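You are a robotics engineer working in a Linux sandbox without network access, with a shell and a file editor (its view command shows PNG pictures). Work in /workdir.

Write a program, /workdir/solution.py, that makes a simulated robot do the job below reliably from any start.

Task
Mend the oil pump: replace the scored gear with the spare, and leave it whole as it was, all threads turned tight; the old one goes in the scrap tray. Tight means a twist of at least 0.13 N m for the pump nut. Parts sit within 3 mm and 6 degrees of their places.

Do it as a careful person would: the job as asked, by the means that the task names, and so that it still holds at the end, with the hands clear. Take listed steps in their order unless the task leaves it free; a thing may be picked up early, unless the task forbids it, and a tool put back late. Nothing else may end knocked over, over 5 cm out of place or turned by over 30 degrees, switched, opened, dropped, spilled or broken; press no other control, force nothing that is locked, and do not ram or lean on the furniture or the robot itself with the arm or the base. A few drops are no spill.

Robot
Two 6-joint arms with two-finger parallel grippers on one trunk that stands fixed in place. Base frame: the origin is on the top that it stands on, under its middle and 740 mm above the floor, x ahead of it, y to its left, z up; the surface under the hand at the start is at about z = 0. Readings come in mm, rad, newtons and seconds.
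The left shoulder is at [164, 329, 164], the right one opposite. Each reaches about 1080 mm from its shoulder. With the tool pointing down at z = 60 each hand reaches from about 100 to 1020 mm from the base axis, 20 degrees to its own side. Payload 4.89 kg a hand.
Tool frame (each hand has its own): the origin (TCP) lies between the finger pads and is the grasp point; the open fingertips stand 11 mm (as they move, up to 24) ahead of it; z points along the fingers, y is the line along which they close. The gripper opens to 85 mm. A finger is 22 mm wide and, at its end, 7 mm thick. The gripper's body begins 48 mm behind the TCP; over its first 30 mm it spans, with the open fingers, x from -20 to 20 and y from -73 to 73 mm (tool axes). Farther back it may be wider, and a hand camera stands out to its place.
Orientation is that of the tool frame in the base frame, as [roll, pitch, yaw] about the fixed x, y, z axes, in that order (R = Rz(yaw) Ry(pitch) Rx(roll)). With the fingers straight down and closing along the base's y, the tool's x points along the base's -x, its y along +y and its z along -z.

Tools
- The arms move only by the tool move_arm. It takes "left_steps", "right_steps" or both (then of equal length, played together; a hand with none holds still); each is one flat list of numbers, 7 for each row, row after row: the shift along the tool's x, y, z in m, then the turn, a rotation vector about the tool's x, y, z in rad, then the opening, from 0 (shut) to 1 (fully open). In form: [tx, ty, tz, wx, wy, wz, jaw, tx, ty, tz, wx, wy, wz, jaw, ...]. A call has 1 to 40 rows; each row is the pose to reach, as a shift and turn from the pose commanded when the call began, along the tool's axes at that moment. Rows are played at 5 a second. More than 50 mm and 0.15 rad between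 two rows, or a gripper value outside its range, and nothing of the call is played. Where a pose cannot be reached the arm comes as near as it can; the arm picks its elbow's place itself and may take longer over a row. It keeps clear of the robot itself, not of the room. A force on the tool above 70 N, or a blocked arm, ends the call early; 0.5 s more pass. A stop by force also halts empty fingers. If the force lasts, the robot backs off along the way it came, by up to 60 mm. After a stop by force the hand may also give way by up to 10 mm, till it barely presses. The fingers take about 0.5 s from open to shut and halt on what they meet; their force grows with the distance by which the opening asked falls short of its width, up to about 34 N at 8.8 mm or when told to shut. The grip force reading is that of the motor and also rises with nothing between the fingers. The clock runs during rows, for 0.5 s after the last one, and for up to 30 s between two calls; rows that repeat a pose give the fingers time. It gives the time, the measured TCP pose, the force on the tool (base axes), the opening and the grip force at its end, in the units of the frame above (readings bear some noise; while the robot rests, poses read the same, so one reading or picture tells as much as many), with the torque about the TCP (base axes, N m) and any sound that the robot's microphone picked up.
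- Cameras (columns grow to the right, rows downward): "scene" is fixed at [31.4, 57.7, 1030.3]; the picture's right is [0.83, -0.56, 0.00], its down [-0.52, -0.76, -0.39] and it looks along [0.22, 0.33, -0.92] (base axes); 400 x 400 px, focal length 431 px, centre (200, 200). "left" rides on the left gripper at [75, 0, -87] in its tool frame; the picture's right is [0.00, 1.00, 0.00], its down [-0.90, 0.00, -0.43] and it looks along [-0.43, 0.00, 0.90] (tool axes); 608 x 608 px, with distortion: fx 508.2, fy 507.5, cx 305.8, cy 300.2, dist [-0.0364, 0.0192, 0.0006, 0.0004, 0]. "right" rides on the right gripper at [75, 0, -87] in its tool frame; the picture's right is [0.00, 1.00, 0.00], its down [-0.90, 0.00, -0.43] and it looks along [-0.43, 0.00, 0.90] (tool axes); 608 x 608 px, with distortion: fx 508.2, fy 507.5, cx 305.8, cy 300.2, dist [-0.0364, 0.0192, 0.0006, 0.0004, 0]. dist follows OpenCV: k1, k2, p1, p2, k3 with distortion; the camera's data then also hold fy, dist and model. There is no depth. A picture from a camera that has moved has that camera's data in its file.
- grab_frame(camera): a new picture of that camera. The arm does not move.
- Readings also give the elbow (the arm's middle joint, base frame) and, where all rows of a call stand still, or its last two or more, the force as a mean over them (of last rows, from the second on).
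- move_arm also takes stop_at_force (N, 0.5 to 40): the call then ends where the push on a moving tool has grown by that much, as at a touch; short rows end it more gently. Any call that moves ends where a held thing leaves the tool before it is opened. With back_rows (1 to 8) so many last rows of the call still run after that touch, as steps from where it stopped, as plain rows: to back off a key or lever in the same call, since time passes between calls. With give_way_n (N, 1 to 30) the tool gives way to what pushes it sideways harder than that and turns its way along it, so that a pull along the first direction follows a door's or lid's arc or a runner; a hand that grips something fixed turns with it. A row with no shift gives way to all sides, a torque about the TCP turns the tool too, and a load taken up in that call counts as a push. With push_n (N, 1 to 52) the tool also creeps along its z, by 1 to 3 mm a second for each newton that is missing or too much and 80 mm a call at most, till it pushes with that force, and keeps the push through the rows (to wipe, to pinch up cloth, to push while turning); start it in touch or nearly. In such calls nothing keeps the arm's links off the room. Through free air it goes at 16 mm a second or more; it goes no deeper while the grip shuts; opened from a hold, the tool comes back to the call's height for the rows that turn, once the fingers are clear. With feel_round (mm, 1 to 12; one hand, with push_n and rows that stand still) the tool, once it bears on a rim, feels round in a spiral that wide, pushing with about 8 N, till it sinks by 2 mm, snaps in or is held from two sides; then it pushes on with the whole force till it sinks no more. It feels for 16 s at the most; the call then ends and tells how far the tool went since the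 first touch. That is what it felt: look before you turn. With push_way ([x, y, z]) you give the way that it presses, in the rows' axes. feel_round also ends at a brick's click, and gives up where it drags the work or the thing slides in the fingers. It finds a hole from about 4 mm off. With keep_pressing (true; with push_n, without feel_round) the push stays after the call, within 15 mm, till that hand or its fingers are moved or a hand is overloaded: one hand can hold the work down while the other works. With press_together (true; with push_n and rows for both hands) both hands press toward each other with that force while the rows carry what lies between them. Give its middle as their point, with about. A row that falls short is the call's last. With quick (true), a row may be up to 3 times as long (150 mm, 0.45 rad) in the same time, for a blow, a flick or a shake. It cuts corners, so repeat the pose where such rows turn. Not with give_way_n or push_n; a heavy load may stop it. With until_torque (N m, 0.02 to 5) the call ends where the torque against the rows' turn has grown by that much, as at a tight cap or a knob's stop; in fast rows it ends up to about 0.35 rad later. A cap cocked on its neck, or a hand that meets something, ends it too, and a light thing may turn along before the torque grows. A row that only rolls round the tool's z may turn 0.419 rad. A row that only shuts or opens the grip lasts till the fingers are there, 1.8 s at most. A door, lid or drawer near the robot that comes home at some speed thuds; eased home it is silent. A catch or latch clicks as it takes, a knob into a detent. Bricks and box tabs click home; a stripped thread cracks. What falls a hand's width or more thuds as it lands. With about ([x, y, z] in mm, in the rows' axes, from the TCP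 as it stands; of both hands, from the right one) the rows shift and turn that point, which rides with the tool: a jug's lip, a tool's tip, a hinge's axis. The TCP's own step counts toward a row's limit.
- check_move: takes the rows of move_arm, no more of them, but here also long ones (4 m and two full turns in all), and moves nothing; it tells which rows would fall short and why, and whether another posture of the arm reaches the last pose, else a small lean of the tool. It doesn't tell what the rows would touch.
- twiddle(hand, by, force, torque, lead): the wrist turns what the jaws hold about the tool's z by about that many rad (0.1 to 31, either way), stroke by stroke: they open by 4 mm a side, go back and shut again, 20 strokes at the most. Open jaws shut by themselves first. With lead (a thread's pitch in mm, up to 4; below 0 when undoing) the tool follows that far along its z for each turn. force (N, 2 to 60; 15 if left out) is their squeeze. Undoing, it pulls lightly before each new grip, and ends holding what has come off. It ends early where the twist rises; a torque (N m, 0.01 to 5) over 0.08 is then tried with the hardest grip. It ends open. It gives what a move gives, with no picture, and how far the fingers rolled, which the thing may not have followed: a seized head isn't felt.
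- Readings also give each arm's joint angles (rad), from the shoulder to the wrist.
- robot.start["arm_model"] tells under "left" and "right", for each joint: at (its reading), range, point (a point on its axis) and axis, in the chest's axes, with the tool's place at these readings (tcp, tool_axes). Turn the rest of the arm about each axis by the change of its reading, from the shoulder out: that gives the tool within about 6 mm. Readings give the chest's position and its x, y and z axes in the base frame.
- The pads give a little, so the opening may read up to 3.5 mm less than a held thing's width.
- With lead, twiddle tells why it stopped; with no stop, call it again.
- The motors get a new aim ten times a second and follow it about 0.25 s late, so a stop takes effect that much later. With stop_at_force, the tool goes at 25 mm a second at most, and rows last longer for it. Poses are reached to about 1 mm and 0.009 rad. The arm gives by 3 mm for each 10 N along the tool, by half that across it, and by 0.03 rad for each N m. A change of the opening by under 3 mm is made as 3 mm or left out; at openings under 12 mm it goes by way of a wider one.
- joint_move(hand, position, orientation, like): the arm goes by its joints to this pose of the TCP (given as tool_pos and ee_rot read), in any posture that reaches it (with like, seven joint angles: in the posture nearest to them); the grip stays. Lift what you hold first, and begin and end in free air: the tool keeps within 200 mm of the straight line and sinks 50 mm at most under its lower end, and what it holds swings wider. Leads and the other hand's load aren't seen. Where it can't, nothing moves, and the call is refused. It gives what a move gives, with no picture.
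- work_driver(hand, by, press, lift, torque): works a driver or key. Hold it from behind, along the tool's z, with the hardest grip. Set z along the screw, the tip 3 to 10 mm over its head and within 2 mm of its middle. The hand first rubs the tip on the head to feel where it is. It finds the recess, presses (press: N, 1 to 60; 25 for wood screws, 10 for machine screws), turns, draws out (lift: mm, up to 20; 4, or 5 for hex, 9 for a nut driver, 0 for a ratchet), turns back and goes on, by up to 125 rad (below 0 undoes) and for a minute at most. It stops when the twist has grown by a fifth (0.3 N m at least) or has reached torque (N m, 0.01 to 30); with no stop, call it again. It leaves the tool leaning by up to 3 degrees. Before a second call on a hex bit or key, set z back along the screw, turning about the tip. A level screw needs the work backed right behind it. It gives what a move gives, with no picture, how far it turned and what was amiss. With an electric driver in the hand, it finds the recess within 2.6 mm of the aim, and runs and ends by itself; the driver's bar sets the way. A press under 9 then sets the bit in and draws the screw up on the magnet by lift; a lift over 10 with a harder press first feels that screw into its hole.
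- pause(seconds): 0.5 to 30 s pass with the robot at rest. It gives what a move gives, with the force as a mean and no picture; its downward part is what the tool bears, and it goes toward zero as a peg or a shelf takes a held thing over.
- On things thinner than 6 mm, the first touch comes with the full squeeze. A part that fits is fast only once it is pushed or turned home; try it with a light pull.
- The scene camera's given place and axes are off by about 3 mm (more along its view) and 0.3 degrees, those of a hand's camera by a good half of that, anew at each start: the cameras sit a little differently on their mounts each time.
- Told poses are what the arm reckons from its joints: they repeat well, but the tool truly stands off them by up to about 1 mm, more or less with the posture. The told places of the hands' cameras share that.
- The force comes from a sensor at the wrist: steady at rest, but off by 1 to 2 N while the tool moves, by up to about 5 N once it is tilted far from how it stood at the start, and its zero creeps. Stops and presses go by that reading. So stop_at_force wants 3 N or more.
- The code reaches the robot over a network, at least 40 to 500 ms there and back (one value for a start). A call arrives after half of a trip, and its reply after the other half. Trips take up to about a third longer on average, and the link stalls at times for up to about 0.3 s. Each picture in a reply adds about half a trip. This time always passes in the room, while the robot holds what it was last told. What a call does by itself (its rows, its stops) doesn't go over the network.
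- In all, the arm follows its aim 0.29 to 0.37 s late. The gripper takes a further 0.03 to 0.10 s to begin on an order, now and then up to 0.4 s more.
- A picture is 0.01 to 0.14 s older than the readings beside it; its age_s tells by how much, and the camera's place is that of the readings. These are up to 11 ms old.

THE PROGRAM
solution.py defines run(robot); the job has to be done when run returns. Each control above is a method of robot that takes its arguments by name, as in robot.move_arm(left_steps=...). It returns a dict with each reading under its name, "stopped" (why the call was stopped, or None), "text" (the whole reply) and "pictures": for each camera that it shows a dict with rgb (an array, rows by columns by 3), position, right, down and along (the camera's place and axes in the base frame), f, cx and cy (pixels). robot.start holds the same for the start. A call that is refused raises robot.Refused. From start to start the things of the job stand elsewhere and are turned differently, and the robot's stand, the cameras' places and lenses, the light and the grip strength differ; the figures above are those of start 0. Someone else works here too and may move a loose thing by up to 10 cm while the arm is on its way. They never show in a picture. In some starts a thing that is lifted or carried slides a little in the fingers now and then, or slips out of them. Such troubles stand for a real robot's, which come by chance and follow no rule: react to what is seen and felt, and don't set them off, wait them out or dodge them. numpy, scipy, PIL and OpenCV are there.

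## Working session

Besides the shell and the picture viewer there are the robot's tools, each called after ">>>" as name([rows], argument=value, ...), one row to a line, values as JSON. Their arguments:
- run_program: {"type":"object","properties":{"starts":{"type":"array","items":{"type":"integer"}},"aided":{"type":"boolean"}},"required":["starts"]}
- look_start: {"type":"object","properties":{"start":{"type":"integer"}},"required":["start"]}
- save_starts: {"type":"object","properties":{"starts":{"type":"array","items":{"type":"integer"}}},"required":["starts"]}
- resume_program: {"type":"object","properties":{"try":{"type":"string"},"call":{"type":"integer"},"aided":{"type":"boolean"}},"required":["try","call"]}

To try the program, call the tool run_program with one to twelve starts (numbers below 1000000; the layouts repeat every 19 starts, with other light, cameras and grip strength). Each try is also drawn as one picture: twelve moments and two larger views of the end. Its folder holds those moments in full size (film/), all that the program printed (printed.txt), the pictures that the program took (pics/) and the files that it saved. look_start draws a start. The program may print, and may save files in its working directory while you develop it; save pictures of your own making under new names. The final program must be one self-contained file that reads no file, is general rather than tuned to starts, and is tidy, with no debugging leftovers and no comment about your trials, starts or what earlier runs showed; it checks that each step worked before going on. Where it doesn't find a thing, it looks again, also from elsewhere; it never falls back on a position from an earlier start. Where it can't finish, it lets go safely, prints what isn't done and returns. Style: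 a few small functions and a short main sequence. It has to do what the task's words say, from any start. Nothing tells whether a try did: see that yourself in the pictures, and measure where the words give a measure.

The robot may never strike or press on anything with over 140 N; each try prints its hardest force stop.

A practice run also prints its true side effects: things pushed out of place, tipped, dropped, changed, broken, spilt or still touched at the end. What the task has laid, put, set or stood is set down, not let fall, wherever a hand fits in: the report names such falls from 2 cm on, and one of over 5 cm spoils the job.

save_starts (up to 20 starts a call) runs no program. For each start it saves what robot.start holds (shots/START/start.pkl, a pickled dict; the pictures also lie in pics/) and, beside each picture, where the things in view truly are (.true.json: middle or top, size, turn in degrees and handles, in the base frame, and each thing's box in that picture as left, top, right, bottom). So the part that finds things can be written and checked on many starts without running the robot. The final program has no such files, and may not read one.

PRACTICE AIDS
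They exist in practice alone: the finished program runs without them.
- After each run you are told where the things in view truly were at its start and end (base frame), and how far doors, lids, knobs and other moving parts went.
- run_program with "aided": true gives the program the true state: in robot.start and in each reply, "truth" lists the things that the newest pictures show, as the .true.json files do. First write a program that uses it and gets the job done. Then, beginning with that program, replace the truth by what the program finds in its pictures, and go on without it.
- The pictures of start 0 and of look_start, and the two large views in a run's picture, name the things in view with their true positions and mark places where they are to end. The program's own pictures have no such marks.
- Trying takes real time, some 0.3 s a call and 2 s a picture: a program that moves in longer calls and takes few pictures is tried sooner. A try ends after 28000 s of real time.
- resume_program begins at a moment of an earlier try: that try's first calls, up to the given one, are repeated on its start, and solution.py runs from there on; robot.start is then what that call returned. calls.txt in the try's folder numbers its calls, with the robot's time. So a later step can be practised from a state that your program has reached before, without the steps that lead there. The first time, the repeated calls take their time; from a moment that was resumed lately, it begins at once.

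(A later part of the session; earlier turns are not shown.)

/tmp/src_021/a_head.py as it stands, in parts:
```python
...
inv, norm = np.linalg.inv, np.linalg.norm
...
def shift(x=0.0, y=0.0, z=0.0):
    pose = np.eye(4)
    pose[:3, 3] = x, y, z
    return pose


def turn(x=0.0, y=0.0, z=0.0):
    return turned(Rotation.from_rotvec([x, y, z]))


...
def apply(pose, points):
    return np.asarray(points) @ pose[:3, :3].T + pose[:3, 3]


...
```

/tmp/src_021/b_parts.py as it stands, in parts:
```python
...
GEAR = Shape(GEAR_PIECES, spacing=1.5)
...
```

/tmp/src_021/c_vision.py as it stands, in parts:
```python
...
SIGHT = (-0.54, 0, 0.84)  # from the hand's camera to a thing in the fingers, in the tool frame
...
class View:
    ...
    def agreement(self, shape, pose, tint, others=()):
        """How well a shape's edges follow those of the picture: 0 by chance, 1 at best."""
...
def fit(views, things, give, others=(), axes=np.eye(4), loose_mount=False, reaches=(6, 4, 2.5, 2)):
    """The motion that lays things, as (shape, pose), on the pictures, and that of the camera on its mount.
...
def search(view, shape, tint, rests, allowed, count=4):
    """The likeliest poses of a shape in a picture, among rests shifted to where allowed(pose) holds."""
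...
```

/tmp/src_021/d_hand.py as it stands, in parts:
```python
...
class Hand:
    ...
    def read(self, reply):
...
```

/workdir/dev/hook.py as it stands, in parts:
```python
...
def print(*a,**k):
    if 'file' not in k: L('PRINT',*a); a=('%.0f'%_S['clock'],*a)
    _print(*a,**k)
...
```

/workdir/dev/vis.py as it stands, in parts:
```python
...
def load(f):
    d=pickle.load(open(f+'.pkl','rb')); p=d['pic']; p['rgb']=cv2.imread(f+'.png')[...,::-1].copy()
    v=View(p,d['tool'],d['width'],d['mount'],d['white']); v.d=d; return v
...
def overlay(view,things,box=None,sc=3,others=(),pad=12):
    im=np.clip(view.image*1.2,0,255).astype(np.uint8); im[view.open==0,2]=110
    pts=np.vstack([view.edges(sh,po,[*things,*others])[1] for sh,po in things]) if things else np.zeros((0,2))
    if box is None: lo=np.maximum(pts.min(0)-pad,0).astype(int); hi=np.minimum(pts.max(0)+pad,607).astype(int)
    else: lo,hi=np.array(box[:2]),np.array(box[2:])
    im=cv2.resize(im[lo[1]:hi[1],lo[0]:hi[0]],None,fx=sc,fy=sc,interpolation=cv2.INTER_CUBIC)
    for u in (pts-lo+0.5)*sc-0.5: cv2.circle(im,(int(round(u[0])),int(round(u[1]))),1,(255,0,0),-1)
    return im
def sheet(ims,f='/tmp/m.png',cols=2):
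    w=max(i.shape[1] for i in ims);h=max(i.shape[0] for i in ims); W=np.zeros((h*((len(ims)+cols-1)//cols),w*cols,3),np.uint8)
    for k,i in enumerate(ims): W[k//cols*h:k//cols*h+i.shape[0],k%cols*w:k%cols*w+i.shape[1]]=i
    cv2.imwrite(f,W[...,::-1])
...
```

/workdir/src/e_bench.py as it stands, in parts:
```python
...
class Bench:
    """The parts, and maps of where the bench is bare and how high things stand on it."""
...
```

```bash
cd /workdir && awk '$1>=540 && $1<=566' runs/021_start22/log.txt | grep -E "look|SIGHT|GRIP" | cut -c1-150; cat > /tmp/a.py <<'E'
exec(open('/workdir/dev/vis.py').read())
import re
L=[l for l in open('/workdir/runs/021_start22/log.txt') if 'look' in l and 540<float(l.split()[0])<570]
ims=[]
for l in L[:4]:
    n=l.split()[-1]; v=load('/workdir/runs/021_start22/'+n); print(n, v.d['held'])
    th=[(GEAR,v.tool@v.d['grip'])] if v.d['held'] else []
    ims.append(overlay(v,th,box=(150,200,460,560),sc=2))
sheet(ims,cols=3)
E
OMP_NUM_THREADS=1 python3 /tmp/a.py
```

```text
 545.6 #274     look v040
 545.6 #274   SIGHT (0.3 -0.1 -1.5) (0.1 -0.6 -0.2)
 554.3 #278     look v041
 554.3 #278   SIGHT (0.0 0.0 0.0) (-0.0 0.0 -0.0)
 554.3 #278   GRIP spare gear moved (0.0 0.0 0.0) (-0.0 0.0 -0.0) T spare (349 53 117) yaw -180.0 tilt 10 d=(0.6 -14.7 9.5)
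 564.0 #284     look v042
 564.0 #284   SIGHT (0.0 0.0 0.0) (-0.0 0.0 -0.0)
 564.0 #284   GRIP spare gear moved (0.0 0.0 0.0) (-0.0 0.0 -0.0) T spare (349 51 100) yaw -174.0 tilt 9 d=(1.4 -13.8 9.0)
v040 spare gear
v041 spare gear
v042 spare gear
```

View /tmp/m.png

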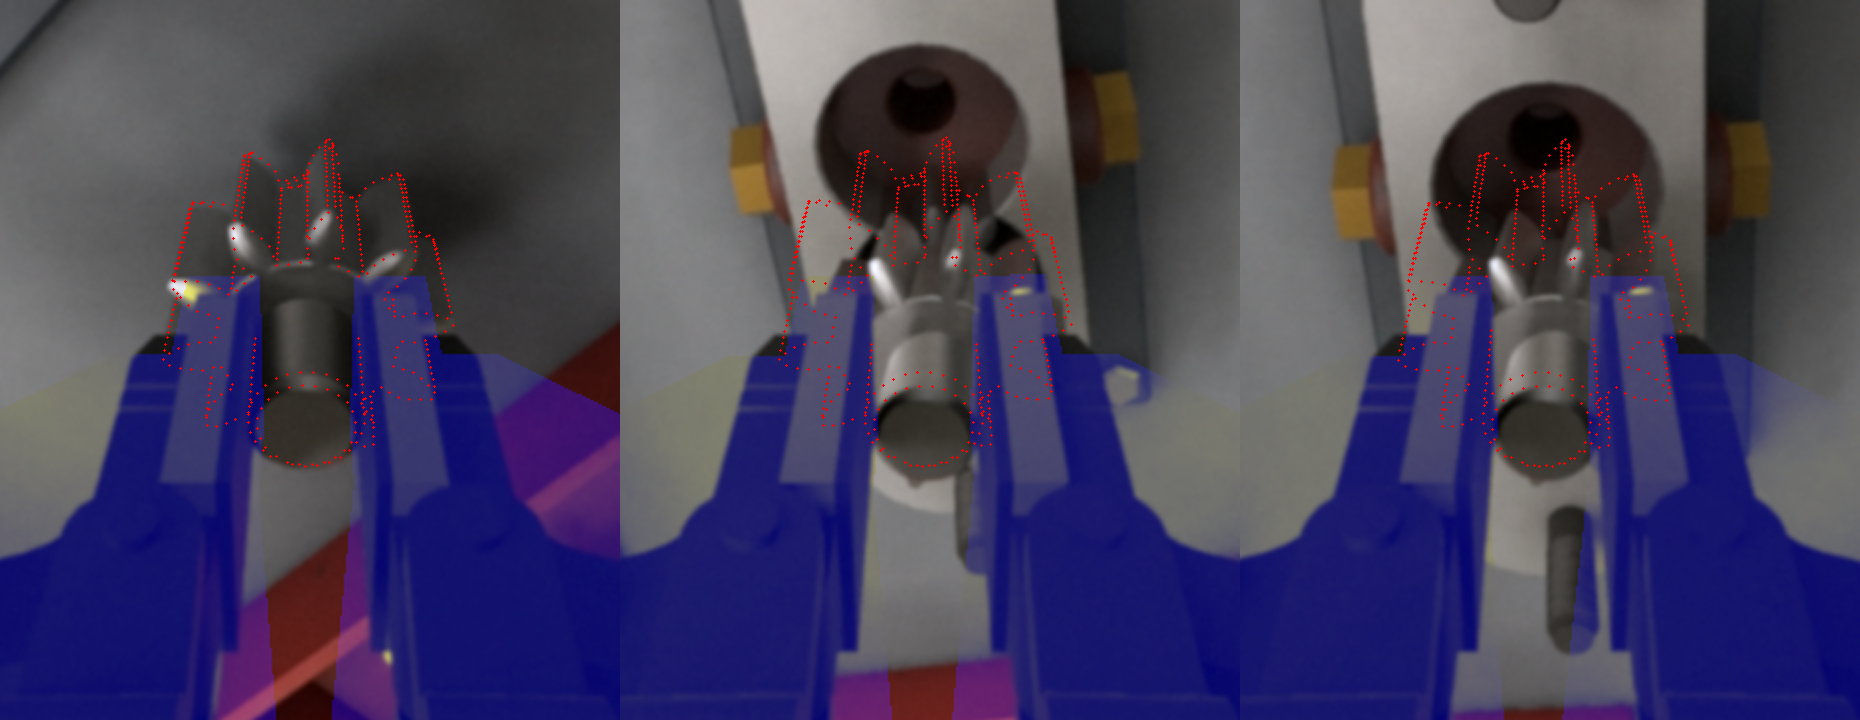

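```bash
cd /workdir && grep -H -E "GRIP" runs/02[01]_*/log.txt | sed -E 's/runs\///; s/\/log.txt//; s/ +/ /g' | awk '{print}' | grep -v "moved (-\?0.0 -\?0.0 -\?0.0) (-\?0.0 -\?0.0 -\?0.0) T.* tilt [01] d=(-\?[01]\.. -\?[01]\.. -\?[01]\..)" | cut -c1-190; grep -h GRIP runs/02[01]_*/log.txt | wc -l; echo; grep -H -E "PRINT Trouble" runs/02[01]_*/log.txt | sed -E 's/runs\///; s/\/log.txt//; s/ +/ /g'; echo;  grep -H -E "PUT" runs/02[01]_*/log.txt | sed -E 's/runs\///; s/\/log.txt//; s/ +/ /g' | awk '$NF>1.2 || $NF<-1.2'
```

```text
020_start12: 508.1 #276 GRIP spare gear moved (0.7 0.3 2.6) (-0.0 1.3 -0.4) T spare (249 39 122) yaw -36.0 tilt 0 d=(-0.6 -1.8 0.6)
020_start14: 465.2 #278 GRIP spare gear moved (0.8 -0.3 -0.5) (-0.0 0.1 -0.5) T spare (351 40 109) yaw 1.0 tilt 1 d=(-0.1 -0.1 0.8)
020_start15: 482.3 #277 GRIP spare gear moved (0.1 0.3 -1.2) (-0.0 -0.4 -0.1) T spare (301 89 126) yaw 144.0 tilt 0 d=(-0.4 0.1 0.8)
020_start16: 466.3 #282 GRIP spare gear moved (-0.1 -0.1 -1.2) (0.1 0.3 -0.5) T spare (350 38 110) yaw 5.0 tilt 0 d=(-0.5 0.4 1.4)
020_start16: 726.4 #433 GRIP second nut moved (-0.6 0.3 0.2) (0.1 -0.1 -0.1) T pump nut (350 -5 117) yaw -150.0 tilt 0 d=(-0.6 1.4 -0.9)
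020_start17: 482.7 #278 GRIP spare gear moved (0.9 0.1 -0.5) (0.0 -0.3 -0.2) T spare (350 39 110) yaw 0.0 tilt 0 d=(-0.5 -1.5 0.5)
020_start18: 438.0 #280 GRIP spare gear moved (0.6 -0.7 -0.2) (0.1 -0.1 -0.1) T spare (350 37 125) yaw -145.0 tilt 0 d=(0.6 0.5 0.7)
020_start18: 448.0 #286 GRIP spare gear moved (0.0 -0.5 0.0) (-0.0 -0.0 0.2) T spare (350 40 109) yaw -140.0 tilt 0 d=(1.2 0.1 0.9)
020_start18: 514.3 #338 GRIP first nut moved (0.4 -0.2 0.4) (0.0 0.1 0.1) T pump nut (350 -6 117) yaw -150.0 tilt 0 d=(1.4 1.2 -0.0)
020_start4: 691.4 #455 GRIP end plate moved (-0.1 -0.1 3.1) (0.0 -3.2 -0.2) T pump end plate (299 104 114) yaw -90.0 tilt 0 d=(-0.0 -0.3 3.1)
020_start4: 702.0 #462 GRIP end plate moved (0.1 -0.0 2.6) (-0.1 0.4 0.1) T pump end plate (299 105 118) yaw -90.0 tilt 0 d=(-0.1 -0.2 0.2)
020_start4: 734.7 #488 GRIP first nut moved (-0.7 -0.3 0.2) (0.0 -0.7 -0.6) T pump nut (301 45 117) yaw -2.0 tilt 0 d=(-0.4 -0.2 -0.4)
020_start5: 461.2 #279 GRIP spare gear moved (1.0 0.3 -0.2) (0.0 1.5 -0.0) T spare (250 89 125) yaw 145.0 tilt 0 d=(-1.3 -1.4 0.2)
020_start5: 480.5 #291 GRIP spare gear moved (0.0 0.0 0.0) (0.0 0.0 -0.0) T spare (251 89 110) yaw 140.0 tilt 1 d=(-2.2 -1.6 0.0)
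020_start5: 524.7 #323 GRIP end plate moved (0.3 -0.2 -0.1) (-0.0 -3.5 0.1) T pump end plate (249 104 121) yaw -90.0 tilt 4 d=(-0.8 0.5 -0.2)
020_start9: 543.7 #328 GRIP first nut moved (-0.4 -0.5 0.6) (-0.0 -1.0 0.0) T pump nut (299 46 116) yaw -151.0 tilt 0 d=(1.1 0.5 -0.3)
020_start9: 756.8 #419 GRIP second nut moved (0.1 0.6 0.3) (0.0 -1.2 0.1) T pump nut (300 164 117) yaw 178.0 tilt 0 d=(1.0 1.4 -0.8)
021_start19: 659.2 #395 GRIP second nut moved (0.3 0.5 0.4) (-0.0 0.1 0.2) T pump nut (299 44 117) yaw -150.0 tilt 1 d=(1.2 1.4 -0.2)
021_start20: 661.4 #369 GRIP first nut moved (0.3 0.1 1.1) (0.0 -0.3 -0.0) T pump nut (349 -6 117) yaw -149.0 tilt 0 d=(1.0 1.6 -0.8)
021_start20: 815.1 #433 GRIP second nut moved (-0.3 0.4 -0.2) (0.0 -0.7 -0.1) T pump nut (349 115 117) yaw -120.0 tilt 0 d=(1.0 1.5 -0.1)
021_start22: 554.3 #278 GRIP spare gear moved (0.0 0.0 0.0) (-0.0 0.0 -0.0) T spare (349 53 117) yaw -180.0 tilt 10 d=(0.6 -14.7 9.5)
021_start22: 564.0 #284 GRIP spare gear moved (0.0 0.0 0.0) (-0.0 0.0 -0.0) T spare (349 51 100) yaw -174.0 tilt 9 d=(1.4 -13.8 9.0)
021_start22: 572.1 #290 GRIP spare gear moved (-0.5 0.1 -0.7) (-0.1 1.4 -0.2) T spare (350 53 100) yaw 177.0 tilt 9 d=(-0.5 -13.8 10.3)
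021_start22: 580.2 #296 GRIP spare gear moved (0.0 0.0 0.0) (0.0 0.0 0.0) T spare (347 51 100) yaw -170.0 tilt 10 d=(3.1 -12.5 9.8)
021_start22: 588.6 #302 GRIP spare gear moved (0.6 0.2 0.3) (-0.1 1.3 -0.3) T spare (350 50 100) yaw 172.0 tilt 10 d=(-1.6 -13.0 9.2)
021_start23: 454.6 #276 GRIP spare gear moved (0.1 0.9 -0.3) (0.1 0.1 0.2) T spare (300 89 109) yaw -144.0 tilt 0 d=(-1.2 -1.0 0.0)
021_start24: 488.2 #279 GRIP spare gear moved (0.2 0.4 -1.1) (0.2 -0.3 -0.5) T spare (250 89 126) yaw 144.0 tilt 0 d=(-0.4 0.1 0.7)
021_start24: 528.0 #305 GRIP end plate moved (-0.8 -0.8 0.5) (0.0 0.1 0.0) T pump end plate (250 105 121) yaw -90.0 tilt 0 d=(0.8 1.1 -0.4)
021_start25: 525.6 #278 GRIP spare gear moved (0.2 -0.4 -1.3) (-0.1 -0.4 -0.5) T spare (349 39 110) yaw -35.0 tilt 180 d=(0.8 -0.5 1.0)
021_start25: 536.2 #284 GRIP spare gear moved (0.0 0.0 0.0) (0.0 0.0 0.0) T spare (348 40 108) yaw -31.0 tilt 180 d=(0.3 -0.4 1.1)
021_start25: 546.4 #290 GRIP spare gear moved (0.0 0.0 0.0) (0.0 0.0 0.0) T spare (348 39 108) yaw -41.0 tilt 180 d=(0.9 -1.1 0.9)
021_start25: 557.0 #296 GRIP spare gear moved (0.0 0.5 -0.4) (-0.0 -0.2 -0.2) T spare (348 39 108) yaw -62.0 tilt 180 d=(0.1 -0.9 1.6)
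021_start25: 567.4 #302 GRIP spare gear moved (0.0 0.0 0.0) (0.0 0.0 0.0) T spare (351 40 108) yaw -45.0 tilt 179 d=(-0.3 -0.9 1.2)
021_start25: 680.5 #349 GRIP spare gear moved (-0.1 -0.6 -1.5) (-0.1 -0.5 -0.1) T spare (349 38 110) yaw -36.0 tilt 180 d=(0.2 0.3 1.3)
021_start26: 439.4 #278 GRIP spare gear moved (0.4 -0.6 -1.0) (-0.1 0.1 0.1) T spare (350 39 126) yaw -36.0 tilt 1 d=(0.3 -0.5 0.9)
021_start27: 459.8 #278 GRIP spare gear moved (0.9 0.4 -0.5) (-0.1 0.4 0.3) T spare (350 38 124) yaw -108.0 tilt 0 d=(-0.1 -1.6 0.8)
021_start28: 438.0 #276 GRIP spare gear moved (0.0 -1.3 -0.8) (0.2 -0.6 -0.1) T spare (300 89 109) yaw -107.0 tilt 1 d=(0.9 0.8 0.6)
021_start28: 474.4 #302 GRIP end plate moved (0.0 0.0 0.0) (-0.0 -0.0 -0.0) T pump end plate (300 104 121) yaw -90.0 tilt 0 d=(-0.6 2.0 -0.3)
021_start28: 648.0 #393 GRIP second nut moved (0.5 0.5 0.5) (0.0 0.1 0.2) T pump nut (298 165 117) yaw -150.0 tilt 0 d=(0.3 1.3 -0.7)
021_start30: 482.6 #278 GRIP spare gear moved (0.0 0.9 -0.3) (0.1 -0.2 -0.2) T spare (299 38 110) yaw 72.0 tilt 0 d=(-1.1 -0.9 0.4)
021_start30: 558.1 #330 GRIP first nut moved (-0.4 0.3 -0.4) (0.0 -0.9 -0.3) T pump nut (299 115 117) yaw -150.0 tilt 0 d=(-0.2 -0.0 0.1)
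122

020_start10: 165.2 #97 PRINT Trouble: the first nut slipped out of the fingers
020_start10: 215.6 #129 PRINT Trouble: the fingers missed the first nut
020_start12: 593.9 #329 PRINT Trouble: the fingers missed the first nut
020_start13: 342.4 #178 PRINT Trouble: the second nut slipped out of the fingers
020_start14: 506.9 #308 PRINT Trouble: the end plate is no longer where it was
020_start16: 498.9 #307 PRINT Trouble: the end plate slipped out of the fingers
020_start16: 522.8 #324 PRINT Trouble: the end plate slipped out of the fingers
020_start4: 163.9 #95 PRINT Trouble: the first nut slipped out of the fingers
020_start4: 257.6 #157 PRINT Trouble: something lies where the first nut was to go
020_start4: 310.1 #197 PRINT Trouble: the fingers missed the first nut
020_start9: 703.2 #380 PRINT Trouble: the fingers missed the second nut
020_start9: 734.1 #402 PRINT Trouble: the hand has no room at the second nut
021_start20: 534.7 #294 PRINT Trouble: the end plate is no longer where it was
021_start20: 558.7 #307 PRINT Trouble: the fingers missed the end plate
021_start20: 586.0 #324 PRINT Trouble: the end plate slipped out of the fingers
021_start22: 593.1 #304 PRINT Trouble: the spare gear does not go into its seat
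021_start22: 632.6 #328 PRINT Trouble: the spare gear slipped out of the fingers
021_start25: 573.4 #304 PRINT Trouble: the spare gear does not go into its seat
021_start25: 631.2 #329 PRINT Trouble: the spare gear slipped out of the fingers
021_start27: 493.4 #302 PRINT Trouble: the end plate is no longer where it was
021_start29: 478.6 #299 PRINT Trouble: the fingers missed the end plate

020_start10: 300.8 #176 PUT (115.5 19.1 2.9|-152.0 18.2) short -2.3
020_start10: 633.2 #390 PUT (350.3 139.9 53.6|35.9 0.2) short 23.8
020_start12: 350.3 #179 PUT (210.3 -101.4 -1.2|-122.3 0.4) short -1.3
020_start12: 515.6 #278 PUT (249.9 38.2 53.2|36.3 0.1) short 23.4
020_start13: 198.7 #99 PUT (245.9 -5.9 1.5|30.2 0.5) short 1.5
020_start14: 470.7 #280 PUT (349.5 39.9 53.8|35.9 0.4) short 24.0
020_start14: 479.6 #286 PUT (349.1 41.1 54.5|40.8 0.4) short 24.7
020_start15: 494.0 #280 PUT (300.2 89.3 31.4|36.1 0.4) short 1.6
020_start16: 462.9 #278 PUT (349.6 40.3 53.7|36.0 0.4) short 23.9
020_start16: 475.3 #285 PUT (349.5 39.0 31.5|40.7 0.1) short 1.7
020_start17: 488.6 #280 PUT (349.7 37.4 52.4|36.1 0.2) short 22.6
020_start17: 498.0 #286 PUT (349.7 39.0 54.2|40.6 0.2) short 24.4
020_start17: 580.0 #344 PUT (350.4 -5.6 98.7|30.1 0.2) short 6.9
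020_start17: 586.8 #350 PUT (350.7 -4.5 99.8|30.1 0.5) short 8.0
020_start18: 444.8 #282 PUT (350.5 39.6 53.8|72.0 0.3) short 24.0
020_start4: 233.7 #138 PUT (360.7 -38.2 8.4|30.2 98.4) short -2.1
020_start4: 257.6 #157 PUT (201.1 -17.9 50.4|-179.5 26.4) short 44.0
020_start4: 266.4 #162 PUT (141.9 -41.5 4.6|-179.7 26.5) short -1.7
020_start4: 294.1 #184 PUT (137.8 -101.9 9.0|179.4 0.3) short 8.3
020_start4: 372.4 #237 PUT (209.6 -63.6 4.3|27.8 21.3) short -1.5
020_start4: 698.4 #458 PUT (299.5 104.5 73.7|89.8 0.4) short 2.7
020_start5: 468.1 #281 PUT (247.6 88.3 53.3|36.2 0.4) short 23.5
020_start5: 477.0 #287 PUT (248.2 89.2 53.7|40.9 0.3) short 23.9
020_start5: 521.2 #319 PUT (248.8 105.3 79.5|90.2 0.3) short 8.5
021_start19: 176.8 #99 PUT (197.7 185.2 -1.7|-90.7 0.8) short -1.9
021_start20: 198.2 #97 PUT (318.7 -89.3 -1.2|61.9 0.8) short -1.3
021_start20: 449.6 #236 PUT (384.6 306.5 5.0|65.6 0.2) short 1.4
021_start22: 488.0 #238 PUT (385.9 300.0 7.4|-116.3 0.0) short 3.8
021_start22: 560.7 #280 PUT (350.2 38.5 79.8|36.1 0.2) short 50.0
021_start22: 568.6 #286 PUT (349.7 37.8 79.7|40.7 0.1) short 49.9
021_start22: 576.7 #292 PUT (350.1 39.4 80.0|31.7 0.1) short 50.2
021_start22: 584.8 #298 PUT (351.1 39.0 80.2|45.3 0.1) short 50.4
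021_start22: 593.1 #304 PUT (349.3 37.7 79.2|27.1 0.3) short 49.4
021_start22: 601.6 #308 PUT (282.3 -101.5 9.5|13.9 0.2) short 9.5
021_start24: 499.1 #282 PUT (249.9 89.3 31.5|36.4 0.2) short 1.7
021_start25: 532.1 #280 PUT (350.4 38.9 52.7|72.4 0.3) short 22.9
021_start25: 542.2 #286 PUT (350.1 39.7 53.3|77.1 0.1) short 23.5
021_start25: 552.6 #292 PUT (350.4 37.6 52.4|67.5 0.1) short 22.6
021_start25: 563.0 #298 PUT (348.8 38.2 53.9|45.6 0.3) short 24.1
021_start25: 573.4 #304 PUT (349.7 39.5 53.4|63.1 0.5) short 23.6
021_start25: 583.0 #309 PUT (245.8 17.3 2.1|45.5 0.2) short 2.0
021_start26: 446.1 #280 PUT (350.4 40.5 55.0|72.5 0.2) short 25.2
021_start27: 466.6 #280 PUT (350.6 37.2 52.4|72.7 0.1) short 22.6
021_start29: 396.1 #238 PUT (385.6 401.6 5.7|-113.7 0.2) short 2.1
021_start29: 579.9 #361 PUT (350.4 214.8 93.2|-1.2 0.2) short 1.4
```

```bash
cd /workdir && cat > dev/t17.py <<'E'
exec(open('/workdir/dev/vis.py').read())
import re
class H: pass
def sight(v,part,guess):
    best=(0,guess); first=None
    for slide, swing in product((0, 3, 6, 9), (0, -0.12, 0.12)):
        pose = v.tool @ shift(z=slide + 15) @ turn(y=swing) @ shift(z=-15) @ guess
        pose = fit([v], [(part.shape, pose)], (1.5, 0.4, 2, 0.005, 0.03, 0.03), axes=v.tool, reaches=(7, 5, 3, 2))[0] @ pose
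        best = max(best, (v.agreement(part.shape, pose, part.tint), inv(v.tool) @ pose), key=score_of)
        first=first or best
        if best[0] > 0.55: break
    return best,first
def disp(part,a,b):
    before, now = (apply(g, part.shape.points) for g in (a,b)); return norm(np.cross(now - before, SIGHT), axis=1).mean()
b=Bench()
for d in sorted(glob.glob('/workdir/runs/'+sys.argv[1])):
    L=open(d+'/log.txt').read().split('\n'); ref=None
    for i,l in enumerate(L):
        if 'SIGHT' in l:
            n=L[i-1].split()[-1]; v=load(d+'/'+n); part=[p for p in b.parts if p.name==v.d['held']][0]
            if 'GRIP' not in L[i+1]:
                (s0,ref),_=sight(v,part,v.d['grip']); g0=v.d['grip']
            else:
                (s,p),(s1,p1)=sight(v,part,ref)
                m=re.search(r'tilt (\d+) d=(.*)',L[i+1])
                print(d.split('/')[-1],l.split()[0],part.name.replace(' ','_'),'s0 %.2f  same %.2f first %.2f disp %.2f  best %.2f disp %.2f'%(s0,v.agreement(part.shape,v.tool@ref,part.tint),s1,disp(part,ref,p1),s,disp(part,ref,p)),m and m.groups(),flush=True)
E
export OMP_NUM_THREADS=1 OPENBLAS_NUM_THREADS=1; (python3 dev/t17.py '020_*' > /tmp/o1.txt &  python3 dev/t17.py '021_*' > /tmp/o2.txt; wait); cat /tmp/o1.txt /tmp/o2.txt | sort -k3,3 -k15,15n | cut -c1-140
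```

```text
020_start13 574.4 end_plate s0 0.80  same 0.81 first 0.80 disp 0.13  best 0.80 disp 0.13 ('0', '(0.1 0.7 -0.1)')
021_start30 521.5 end_plate s0 0.76  same 0.77 first 0.76 disp 0.13  best 0.76 disp 0.13 ('0', '(-0.5 -0.3 0.3)')
020_start18 482.4 end_plate s0 0.78  same 0.78 first 0.77 disp 0.15  best 0.77 disp 0.15 ('0', '(0.1 1.0 -0.1)')
020_start5 515.7 end_plate s0 0.74  same 0.72 first 0.73 disp 0.17  best 0.73 disp 0.17 ('0', '(-1.0 1.0 0.4)')
020_start16 550.8 end_plate s0 0.78  same 0.73 first 0.76 disp 0.18  best 0.76 disp 0.18 ('0', '(0.5 1.1 0.5)')
020_start11 541.0 end_plate s0 0.77  same 0.73 first 0.76 disp 0.19  best 0.76 disp 0.19 ('0', '(0.0 0.7 0.1)')
021_start20 619.3 end_plate s0 0.79  same 0.77 first 0.78 disp 0.20  best 0.78 disp 0.20 ('0', '(0.1 1.4 -0.3)')
020_start14 561.6 end_plate s0 0.78  same 0.73 first 0.77 disp 0.21  best 0.77 disp 0.21 ('0', '(-0.7 1.1 0.2)')
020_start12 560.8 end_plate s0 0.75  same 0.74 first 0.74 disp 0.22  best 0.74 disp 0.22 ('0', '(0.5 -0.3 -0.3)')
021_start19 483.4 end_plate s0 0.80  same 0.81 first 0.80 disp 0.22  best 0.80 disp 0.22 ('0', '(0.4 1.3 -0.4)')
021_start25 729.0 end_plate s0 0.80  same 0.77 first 0.79 disp 0.26  best 0.79 disp 0.26 ('0', '(-0.1 0.4 0.0)')
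020_start15 523.1 end_plate s0 0.68  same 0.64 first 0.69 disp 0.27  best 0.69 disp 0.27 ('0', '(-0.4 0.4 -0.1)')
020_start10 670.3 end_plate s0 0.77  same 0.76 first 0.76 disp 0.28  best 0.76 disp 0.28 ('0', '(1.1 1.2 0.2)')
020_start17 540.0 end_plate s0 0.66  same 0.58 first 0.68 disp 0.28  best 0.68 disp 0.28 ('0', '(-0.1 -0.0 -0.0)')
021_start21 498.2 end_plate s0 0.82  same 0.74 first 0.81 disp 0.30  best 0.81 disp 0.30 ('0', '(0.8 -0.7 0.8)')
021_start22 731.4 end_plate s0 0.77  same 0.70 first 0.77 disp 0.32  best 0.77 disp 0.32 ('0', '(-0.1 -0.1 0.7)')
021_start26 484.0 end_plate s0 0.80  same 0.73 first 0.78 disp 0.33  best 0.78 disp 0.33 ('0', '(-0.6 1.3 0.2)')
020_start9 508.0 end_plate s0 0.77  same 0.72 first 0.72 disp 0.34  best 0.72 disp 0.34 ('0', '(-0.1 1.8 0.3)')
021_start27 517.0 end_plate s0 0.76  same 0.69 first 0.76 disp 0.38  best 0.76 disp 0.38 ('1', '(0.8 -0.7 -0.2)')
021_start28 474.4 end_plate s0 0.78  same 0.71 first 0.74 disp 0.39  best 0.74 disp 0.39 ('0', '(-0.6 2.0 -0.3)')
021_start29 542.0 end_plate s0 0.79  same 0.67 first 0.77 disp 0.43  best 0.77 disp 0.43 ('0', '(-0.4 0.3 -0.2)')
021_start23 492.1 end_plate s0 0.82  same 0.79 first 0.82 disp 0.50  best 0.82 disp 0.50 ('0', '(-0.2 -0.1 0.0)')
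021_start24 528.0 end_plate s0 0.73  same 0.46 first 0.70 disp 0.87  best 0.70 disp 0.87 ('0', '(0.8 1.1 -0.4)')
020_start5 524.7 end_plate s0 0.74  same 0.52 first 0.72 disp 1.38  best 0.72 disp 1.38 ('4', '(-0.8 0.5 -0.2)')
020_start4 691.4 end_plate s0 0.77  same 0.33 first 0.56 disp 1.80  best 0.56 disp 1.80 ('0', '(-0.0 -0.3 3.1)')
020_start4 702.0 end_plate s0 0.77  same 0.28 first 0.49 disp 1.99  best 0.60 disp 3.12 ('0', '(-0.1 -0.2 0.2)')
020_start15 560.8 first_nut s0 0.67  same 0.65 first 0.64 disp 0.07  best 0.64 disp 0.07 ('0', '(0.8 1.3 -0.7)')
021_start29 574.9 first_nut s0 0.75  same 0.64 first 0.64 disp 0.08  best 0.64 disp 0.08 ('0', '(0.7 -0.1 0.4)')
020_start10 705.3 first_nut s0 0.71  same 0.69 first 0.68 disp 0.10  best 0.68 disp 0.10 ('0', '(1.3 1.4 -0.4)')
021_start28 507.0 first_nut s0 0.77  same 0.68 first 0.69 disp 0.10  best 0.69 disp 0.10 ('1', '(-0.0 1.1 -0.8)')
021_start21 533.3 first_nut s0 0.85  same 0.61 first 0.62 disp 0.13  best 0.62 disp 0.13 ('1', '(-0.2 0.3 -0.4)')
021_start25 769.0 first_nut s0 0.75  same 0.68 first 0.69 disp 0.15  best 0.69 disp 0.15 ('0', '(0.6 -0.1 -0.2)')
021_start23 526.8 first_nut s0 0.74  same 0.66 first 0.67 disp 0.21  best 0.67 disp 0.21 ('0', '(-0.6 -0.3 -0.3)')
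020_start17 589.6 first_nut s0 0.66  same 0.59 first 0.62 disp 0.22  best 0.62 disp 0.22 ('1', '(0.2 -0.4 -0.1)')
020_start12 645.3 first_nut s0 0.71  same 0.65 first 0.67 disp 0.24  best 0.67 disp 0.24 ('0', '(-0.0 -0.3 0.5)')
020_start13 613.5 first_nut s0 0.75  same 0.68 first 0.70 disp 0.24  best 0.70 disp 0.24 ('0', '(0.3 0.5 -0.1)')
020_start17 576.0 first_nut s0 0.66  same 0.62 first 0.63 disp 0.25  best 0.63 disp 0.25 ('1', '(0.2 -0.9 -0.1)')
021_start26 515.7 first_nut s0 0.72  same 0.64 first 0.65 disp 0.25  best 0.65 disp 0.25 ('0', '(0.2 0.4 -0.5)')
020_start5 558.3 first_nut s0 0.68  same 0.65 first 0.67 disp 0.27  best 0.67 disp 0.27 ('0', '(-0.9 0.0 0.1)')
021_start24 563.5 first_nut s0 0.72  same 0.66 first 0.68 disp 0.32  best 0.68 disp 0.32 ('0', '(0.2 1.5 -0.5)')
021_start19 516.5 first_nut s0 0.74  same 0.66 first 0.70 disp 0.35  best 0.70 disp 0.35 ('0', '(0.9 0.8 -0.9)')
020_start17 582.9 first_nut s0 0.66  same 0.61 first 0.62 disp 0.37  best 0.62 disp 0.37 ('1', '(-0.5 -1.0 0.1)')
020_start11 579.3 first_nut s0 0.75  same 0.66 first 0.71 disp 0.40  best 0.71 disp 0.40 ('0', '(-0.7 0.3 -0.6)')
020_start16 585.0 first_nut s0 0.74  same 0.62 first 0.66 disp 0.40  best 0.66 disp 0.40 ('0', '(-0.1 -0.1 -0.2)')
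020_start14 596.2 first_nut s0 0.76  same 0.57 first 0.67 disp 0.43  best 0.67 disp 0.43 ('0', '(-0.0 1.8 0.0)')
021_start22 774.7 first_nut s0 0.66  same 0.61 first 0.59 disp 0.45  best 0.59 disp 0.45 ('0', '(0.0 0.6 0.7)')
021_start27 550.2 first_nut s0 0.69  same 0.57 first 0.64 disp 0.45  best 0.64 disp 0.45 ('0', '(1.2 -0.4 -0.5)')
020_start9 543.7 first_nut s0 0.71  same 0.55 first 0.64 disp 0.50  best 0.64 disp 0.50 ('0', '(1.1 0.5 -0.3)')
020_start4 734.7 first_nut s0 0.71  same 0.54 first 0.61 disp 0.56  best 0.61 disp 0.56 ('0', '(-0.4 -0.2 -0.4)')
020_start18 514.3 first_nut s0 0.78  same 0.56 first 0.71 disp 0.58  best 0.71 disp 0.58 ('0', '(1.4 1.2 -0.0)')
021_start30 558.1 first_nut s0 0.72  same 0.54 first 0.64 disp 0.66  best 0.64 disp 0.66 ('0', '(-0.2 -0.0 0.1)')
021_start20 661.4 first_nut s0 0.68  same 0.35 first 0.66 disp 0.82  best 0.66 disp 0.82 ('0', '(1.0 1.6 -0.8)')
021_start21 675.6 second_nut s0 0.82  same 0.62 first 0.67 disp 0.14  best 0.67 disp 0.14 ('0', '(0.7 -0.0 0.4)')
020_start11 731.7 second_nut s0 0.75  same 0.69 first 0.68 disp 0.16  best 0.68 disp 0.16 ('0', '(-0.1 -0.2 -0.8)')
021_start30 702.6 second_nut s0 0.71  same 0.64 first 0.65 disp 0.18  best 0.65 disp 0.18 ('0', '(-0.1 -0.3 -0.2)')
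020_start12 793.0 second_nut s0 0.74  same 0.61 first 0.64 disp 0.19  best 0.64 disp 0.19 ('0', '(-0.4 -0.5 -0.1)')
020_start13 771.8 second_nut s0 0.75  same 0.64 first 0.65 disp 0.22  best 0.65 disp 0.22 ('0', '(-0.2 -0.3 0.2)')
021_start24 709.6 second_nut s0 0.72  same 0.65 first 0.67 disp 0.23  best 0.67 disp 0.23 ('0', '(0.3 0.5 0.4)')
020_start10 848.2 second_nut s0 0.69  same 0.63 first 0.65 disp 0.24  best 0.65 disp 0.24 ('0', '(0.7 0.7 -0.3)')
020_start14 742.9 second_nut s0 0.77  same 0.67 first 0.68 disp 0.26  best 0.68 disp 0.26 ('0', '(0.6 1.1 -0.3)')
020_start4 864.0 second_nut s0 0.81  same 0.63 first 0.67 disp 0.31  best 0.67 disp 0.31 ('0', '(-0.5 0.2 -0.6)')
021_start26 653.7 second_nut s0 0.73  same 0.63 first 0.69 disp 0.31  best 0.69 disp 0.31 ('1', '(0.5 1.1 0.1)')
020_start17 734.5 second_nut s0 0.64  same 0.52 first 0.55 disp 0.21  best 0.56 disp 0.34 ('0', '(0.2 -0.8 -0.4)')
021_start29 723.8 second_nut s0 0.71  same 0.58 first 0.67 disp 0.34  best 0.67 disp 0.34 ('1', '(0.8 0.6 -0.5)')
021_start22 967.0 second_nut s0 0.65  same 0.62 first 0.60 disp 0.37  best 0.60 disp 0.37 ('0', '(-0.3 0.2 0.3)')
021_start25 924.7 second_nut s0 0.75  same 0.66 first 0.68 disp 0.37  best 0.68 disp 0.37 ('0', '(-0.1 -0.5 -0.0)')
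020_start15 711.1 second_nut s0 0.66  same 0.61 first 0.66 disp 0.38  best 0.66 disp 0.38 ('1', '(0.0 1.0 -0.4)')
020_start5 701.1 second_nut s0 0.71  same 0.64 first 0.67 disp 0.42  best 0.67 disp 0.42 ('0', '(-1.3 -0.7 -0.0)')
021_start27 682.4 second_nut s0 0.66  same 0.62 first 0.64 disp 0.43  best 0.64 disp 0.43 ('0', '(0.5 -0.7 0.4)')
020_start18 654.6 second_nut s0 0.76  same 0.63 first 0.66 disp 0.47  best 0.66 disp 0.47 ('0', '(0.4 1.2 -0.4)')
021_start23 668.0 second_nut s0 0.73  same 0.66 first 0.71 disp 0.49  best 0.71 disp 0.49 ('0', '(0.2 -0.8 -0.1)')
020_start16 726.4 second_nut s0 0.73  same 0.62 first 0.66 disp 0.54  best 0.66 disp 0.54 ('0', '(-0.6 1.4 -0.9)')
021_start20 815.1 second_nut s0 0.74  same 0.53 first 0.59 disp 0.56  best 0.59 disp 0.56 ('0', '(1.0 1.5 -0.1)')
020_start9 756.8 second_nut s0 0.73  same 0.49 first 0.63 disp 0.65  best 0.63 disp 0.65 ('0', '(1.0 1.4 -0.8)')
021_start19 659.2 second_nut s0 0.71  same 0.51 first 0.68 disp 0.67  best 0.68 disp 0.67 ('1', '(1.2 1.4 -0.2)')
021_start28 648.0 second_nut s0 0.75  same 0.41 first 0.68 disp 0.86  best 0.68 disp 0.86 ('0', '(0.3 1.3 -0.7)')
020_start13 533.6 spare_gear s0 0.60  same 0.63 first 0.63 disp 0.09  best 0.63 disp 0.09 ('1', '(0.4 -0.4 -0.1)')
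021_start20 508.0 spare_gear s0 0.53  same 0.60 first 0.60 disp 0.15  best 0.60 disp 0.15 ('0', '(0.7 0.6 -0.1)')
020_start10 636.5 spare_gear s0 0.56  same 0.65 first 0.65 disp 0.21  best 0.65 disp 0.21 ('1', '(1.1 0.4 0.2)')
020_start11 500.3 spare_gear s0 0.64  same 0.63 first 0.64 disp 0.21  best 0.64 disp 0.21 ('0', '(-0.4 -0.7 -0.2)')
021_start22 684.4 spare_gear s0 0.56  same 0.55 first 0.58 disp 0.23  best 0.58 disp 0.23 ('1', '(-0.1 -0.1 -0.4)')
021_start21 462.3 spare_gear s0 0.58  same 0.61 first 0.64 disp 0.24  best 0.64 disp 0.24 ('1', '(-0.4 -0.2 -0.3)')
021_start29 447.5 spare_gear s0 0.58  same 0.63 first 0.63 disp 0.25  best 0.63 disp 0.25 ('0', '(-0.3 -0.0 -0.3)')
020_start16 455.9 spare_gear s0 0.51  same 0.56 first 0.60 disp 0.26  best 0.60 disp 0.26 ('1', '(-1.1 0.4 0.5)')
020_start10 626.3 spare_gear s0 0.56  same 0.60 first 0.60 disp 0.34  best 0.60 disp 0.34 ('0', '(1.0 0.3 0.3)')
020_start9 468.4 spare_gear s0 0.57  same 0.62 first 0.63 disp 0.36  best 0.63 disp 0.36 ('0', '(1.1 0.6 0.1)')
020_start5 471.5 spare_gear s0 0.44  same 0.55 first 0.60 disp 0.39  best 0.60 disp 0.39 ('1', '(-1.5 -1.6 0.2)')
020_start17 492.2 spare_gear s0 0.45  same 0.52 first 0.57 disp 0.40  best 0.57 disp 0.40 ('0', '(-0.8 -1.2 0.4)')
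020_start5 480.5 spare_gear s0 0.44  same 0.57 first 0.62 disp 0.40  best 0.62 disp 0.40 ('1', '(-2.2 -1.6 0.0)')
021_start19 448.0 spare_gear s0 0.62  same 0.64 first 0.67 disp 0.45  best 0.67 disp 0.45 ('0', '(0.6 -0.1 -0.3)')
020_start4 656.6 spare_gear s0 0.55  same 0.56 first 0.64 disp 0.46  best 0.64 disp 0.46 ('0', '(-1.1 -0.4 0.2)')
020_start17 501.8 spare_gear s0 0.45  same 0.51 first 0.59 disp 0.49  best 0.59 disp 0.49 ('1', '(-0.9 -1.5 0.0)')
020_start17 482.7 spare_gear s0 0.45  same 0.47 first 0.59 disp 0.50  best 0.59 disp 0.50 ('0', '(-0.5 -1.5 0.5)')
020_start14 465.2 spare_gear s0 0.56  same 0.51 first 0.62 disp 0.51  best 0.62 disp 0.51 ('1', '(-0.1 -0.1 0.8)')
021_start24 488.2 spare_gear s0 0.44  same 0.58 first 0.62 disp 0.56  best 0.62 disp 0.56 ('0', '(-0.4 0.1 0.7)')
021_start22 588.6 spare_gear s0 0.54  same 0.12 first 0.22 disp 0.58  best 0.22 disp 0.58 ('10', '(-1.6 -13.0 9.2)')
020_start15 482.3 spare_gear s0 0.49  same 0.50 first 0.55 disp 0.60  best 0.55 disp 0.60 ('0', '(-0.4 0.1 0.8)')
020_start14 474.1 spare_gear s0 0.56  same 0.44 first 0.61 disp 0.62  best 0.61 disp 0.62 ('0', '(-0.4 0.1 0.8)')
021_start25 567.4 spare_gear s0 0.59  same 0.59 first 0.66 disp 0.63  best 0.66 disp 0.63 ('179', '(-0.3 -0.9 1.2)')
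021_start27 459.8 spare_gear s0 0.53  same 0.47 first 0.60 disp 0.64  best 0.60 disp 0.64 ('0', '(-0.1 -1.6 0.8)')
021_start26 439.4 spare_gear s0 0.58  same 0.43 first 0.61 disp 0.66  best 0.61 disp 0.66 ('1', '(0.3 -0.5 0.9)')
021_start25 525.6 spare_gear s0 0.59  same 0.54 first 0.65 disp 0.67  best 0.65 disp 0.67 ('180', '(0.8 -0.5 1.0)')
020_start16 466.3 spare_gear s0 0.51  same 0.44 first 0.58 disp 0.70  best 0.58 disp 0.70 ('0', '(-0.5 0.4 1.4)')
021_start26 449.3 spare_gear s0 0.58  same 0.48 first 0.64 disp 0.71  best 0.64 disp 0.71 ('1', '(0.4 0.2 0.5)')
021_start25 557.0 spare_gear s0 0.59  same 0.57 first 0.67 disp 0.73  best 0.67 disp 0.73 ('180', '(0.1 -0.9 1.6)')
021_start25 546.4 spare_gear s0 0.59  same 0.53 first 0.65 disp 0.75  best 0.65 disp 0.75 ('180', '(0.9 -1.1 0.9)')
020_start5 461.2 spare_gear s0 0.44  same 0.55 first 0.59 disp 0.76  best 0.59 disp 0.76 ('0', '(-1.3 -1.4 0.2)')
020_start18 438.0 spare_gear s0 0.60  same 0.34 first 0.61 disp 0.79  best 0.61 disp 0.79 ('0', '(0.6 0.5 0.7)')
021_start22 564.0 spare_gear s0 0.54  same 0.06 first 0.14 disp 0.79  best 0.14 disp 0.79 ('9', '(1.4 -13.8 9.0)')
020_start14 483.3 spare_gear s0 0.56  same 0.34 first 0.62 disp 0.80  best 0.62 disp 0.80 ('0', '(-0.4 0.4 0.9)')
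021_start22 572.1 spare_gear s0 0.54  same 0.11 first 0.20 disp 0.81  best 0.20 disp 0.81 ('9', '(-0.5 -13.8 10.3)')
021_start25 536.2 spare_gear s0 0.59  same 0.53 first 0.66 disp 0.83  best 0.66 disp 0.83 ('180', '(0.3 -0.4 1.1)')
021_start27 470.0 spare_gear s0 0.53  same 0.41 first 0.65 disp 0.89  best 0.65 disp 0.89 ('1', '(0.0 -1.6 1.0)')
021_start30 482.6 spare_gear s0 0.56  same 0.42 first 0.58 disp 0.91  best 0.58 disp 0.91 ('0', '(-1.1 -0.9 0.4)')
021_start23 454.6 spare_gear s0 0.59  same 0.42 first 0.64 disp 0.93  best 0.64 disp 0.93 ('0', '(-1.2 -1.0 0.0)')
021_start25 680.5 spare_gear s0 0.61  same 0.41 first 0.66 disp 1.04  best 0.66 disp 1.04 ('180', '(0.2 0.3 1.3)')
021_start22 554.3 spare_gear s0 0.54  same 0.09 first 0.17 disp 1.25  best 0.17 disp 1.25 ('10', '(0.6 -14.7 9.5)')
020_start18 448.0 spare_gear s0 0.60  same 0.19 first 0.63 disp 1.26  best 0.63 disp 1.26 ('0', '(1.2 0.1 0.9)')
021_start28 438.0 spare_gear s0 0.63  same 0.26 first 0.67 disp 1.35  best 0.67 disp 1.35 ('1', '(0.9 0.8 0.6)')
021_start22 580.2 spare_gear s0 0.54  same 0.04 first 0.11 disp 0.44  best 0.15 disp 1.87 ('10', '(3.1 -12.5 9.8)')
020_start12 519.7 spare_gear s0 0.53  same 0.20 first 0.60 disp 2.00  best 0.60 disp 2.00 ('1', '(-0.2 -1.4 -0.5)')
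020_start12 508.1 spare_gear s0 0.53  same 0.27 first 0.63 disp 2.01  best 0.63 disp 2.01 ('0', '(-0.6 -1.8 0.6)')
```

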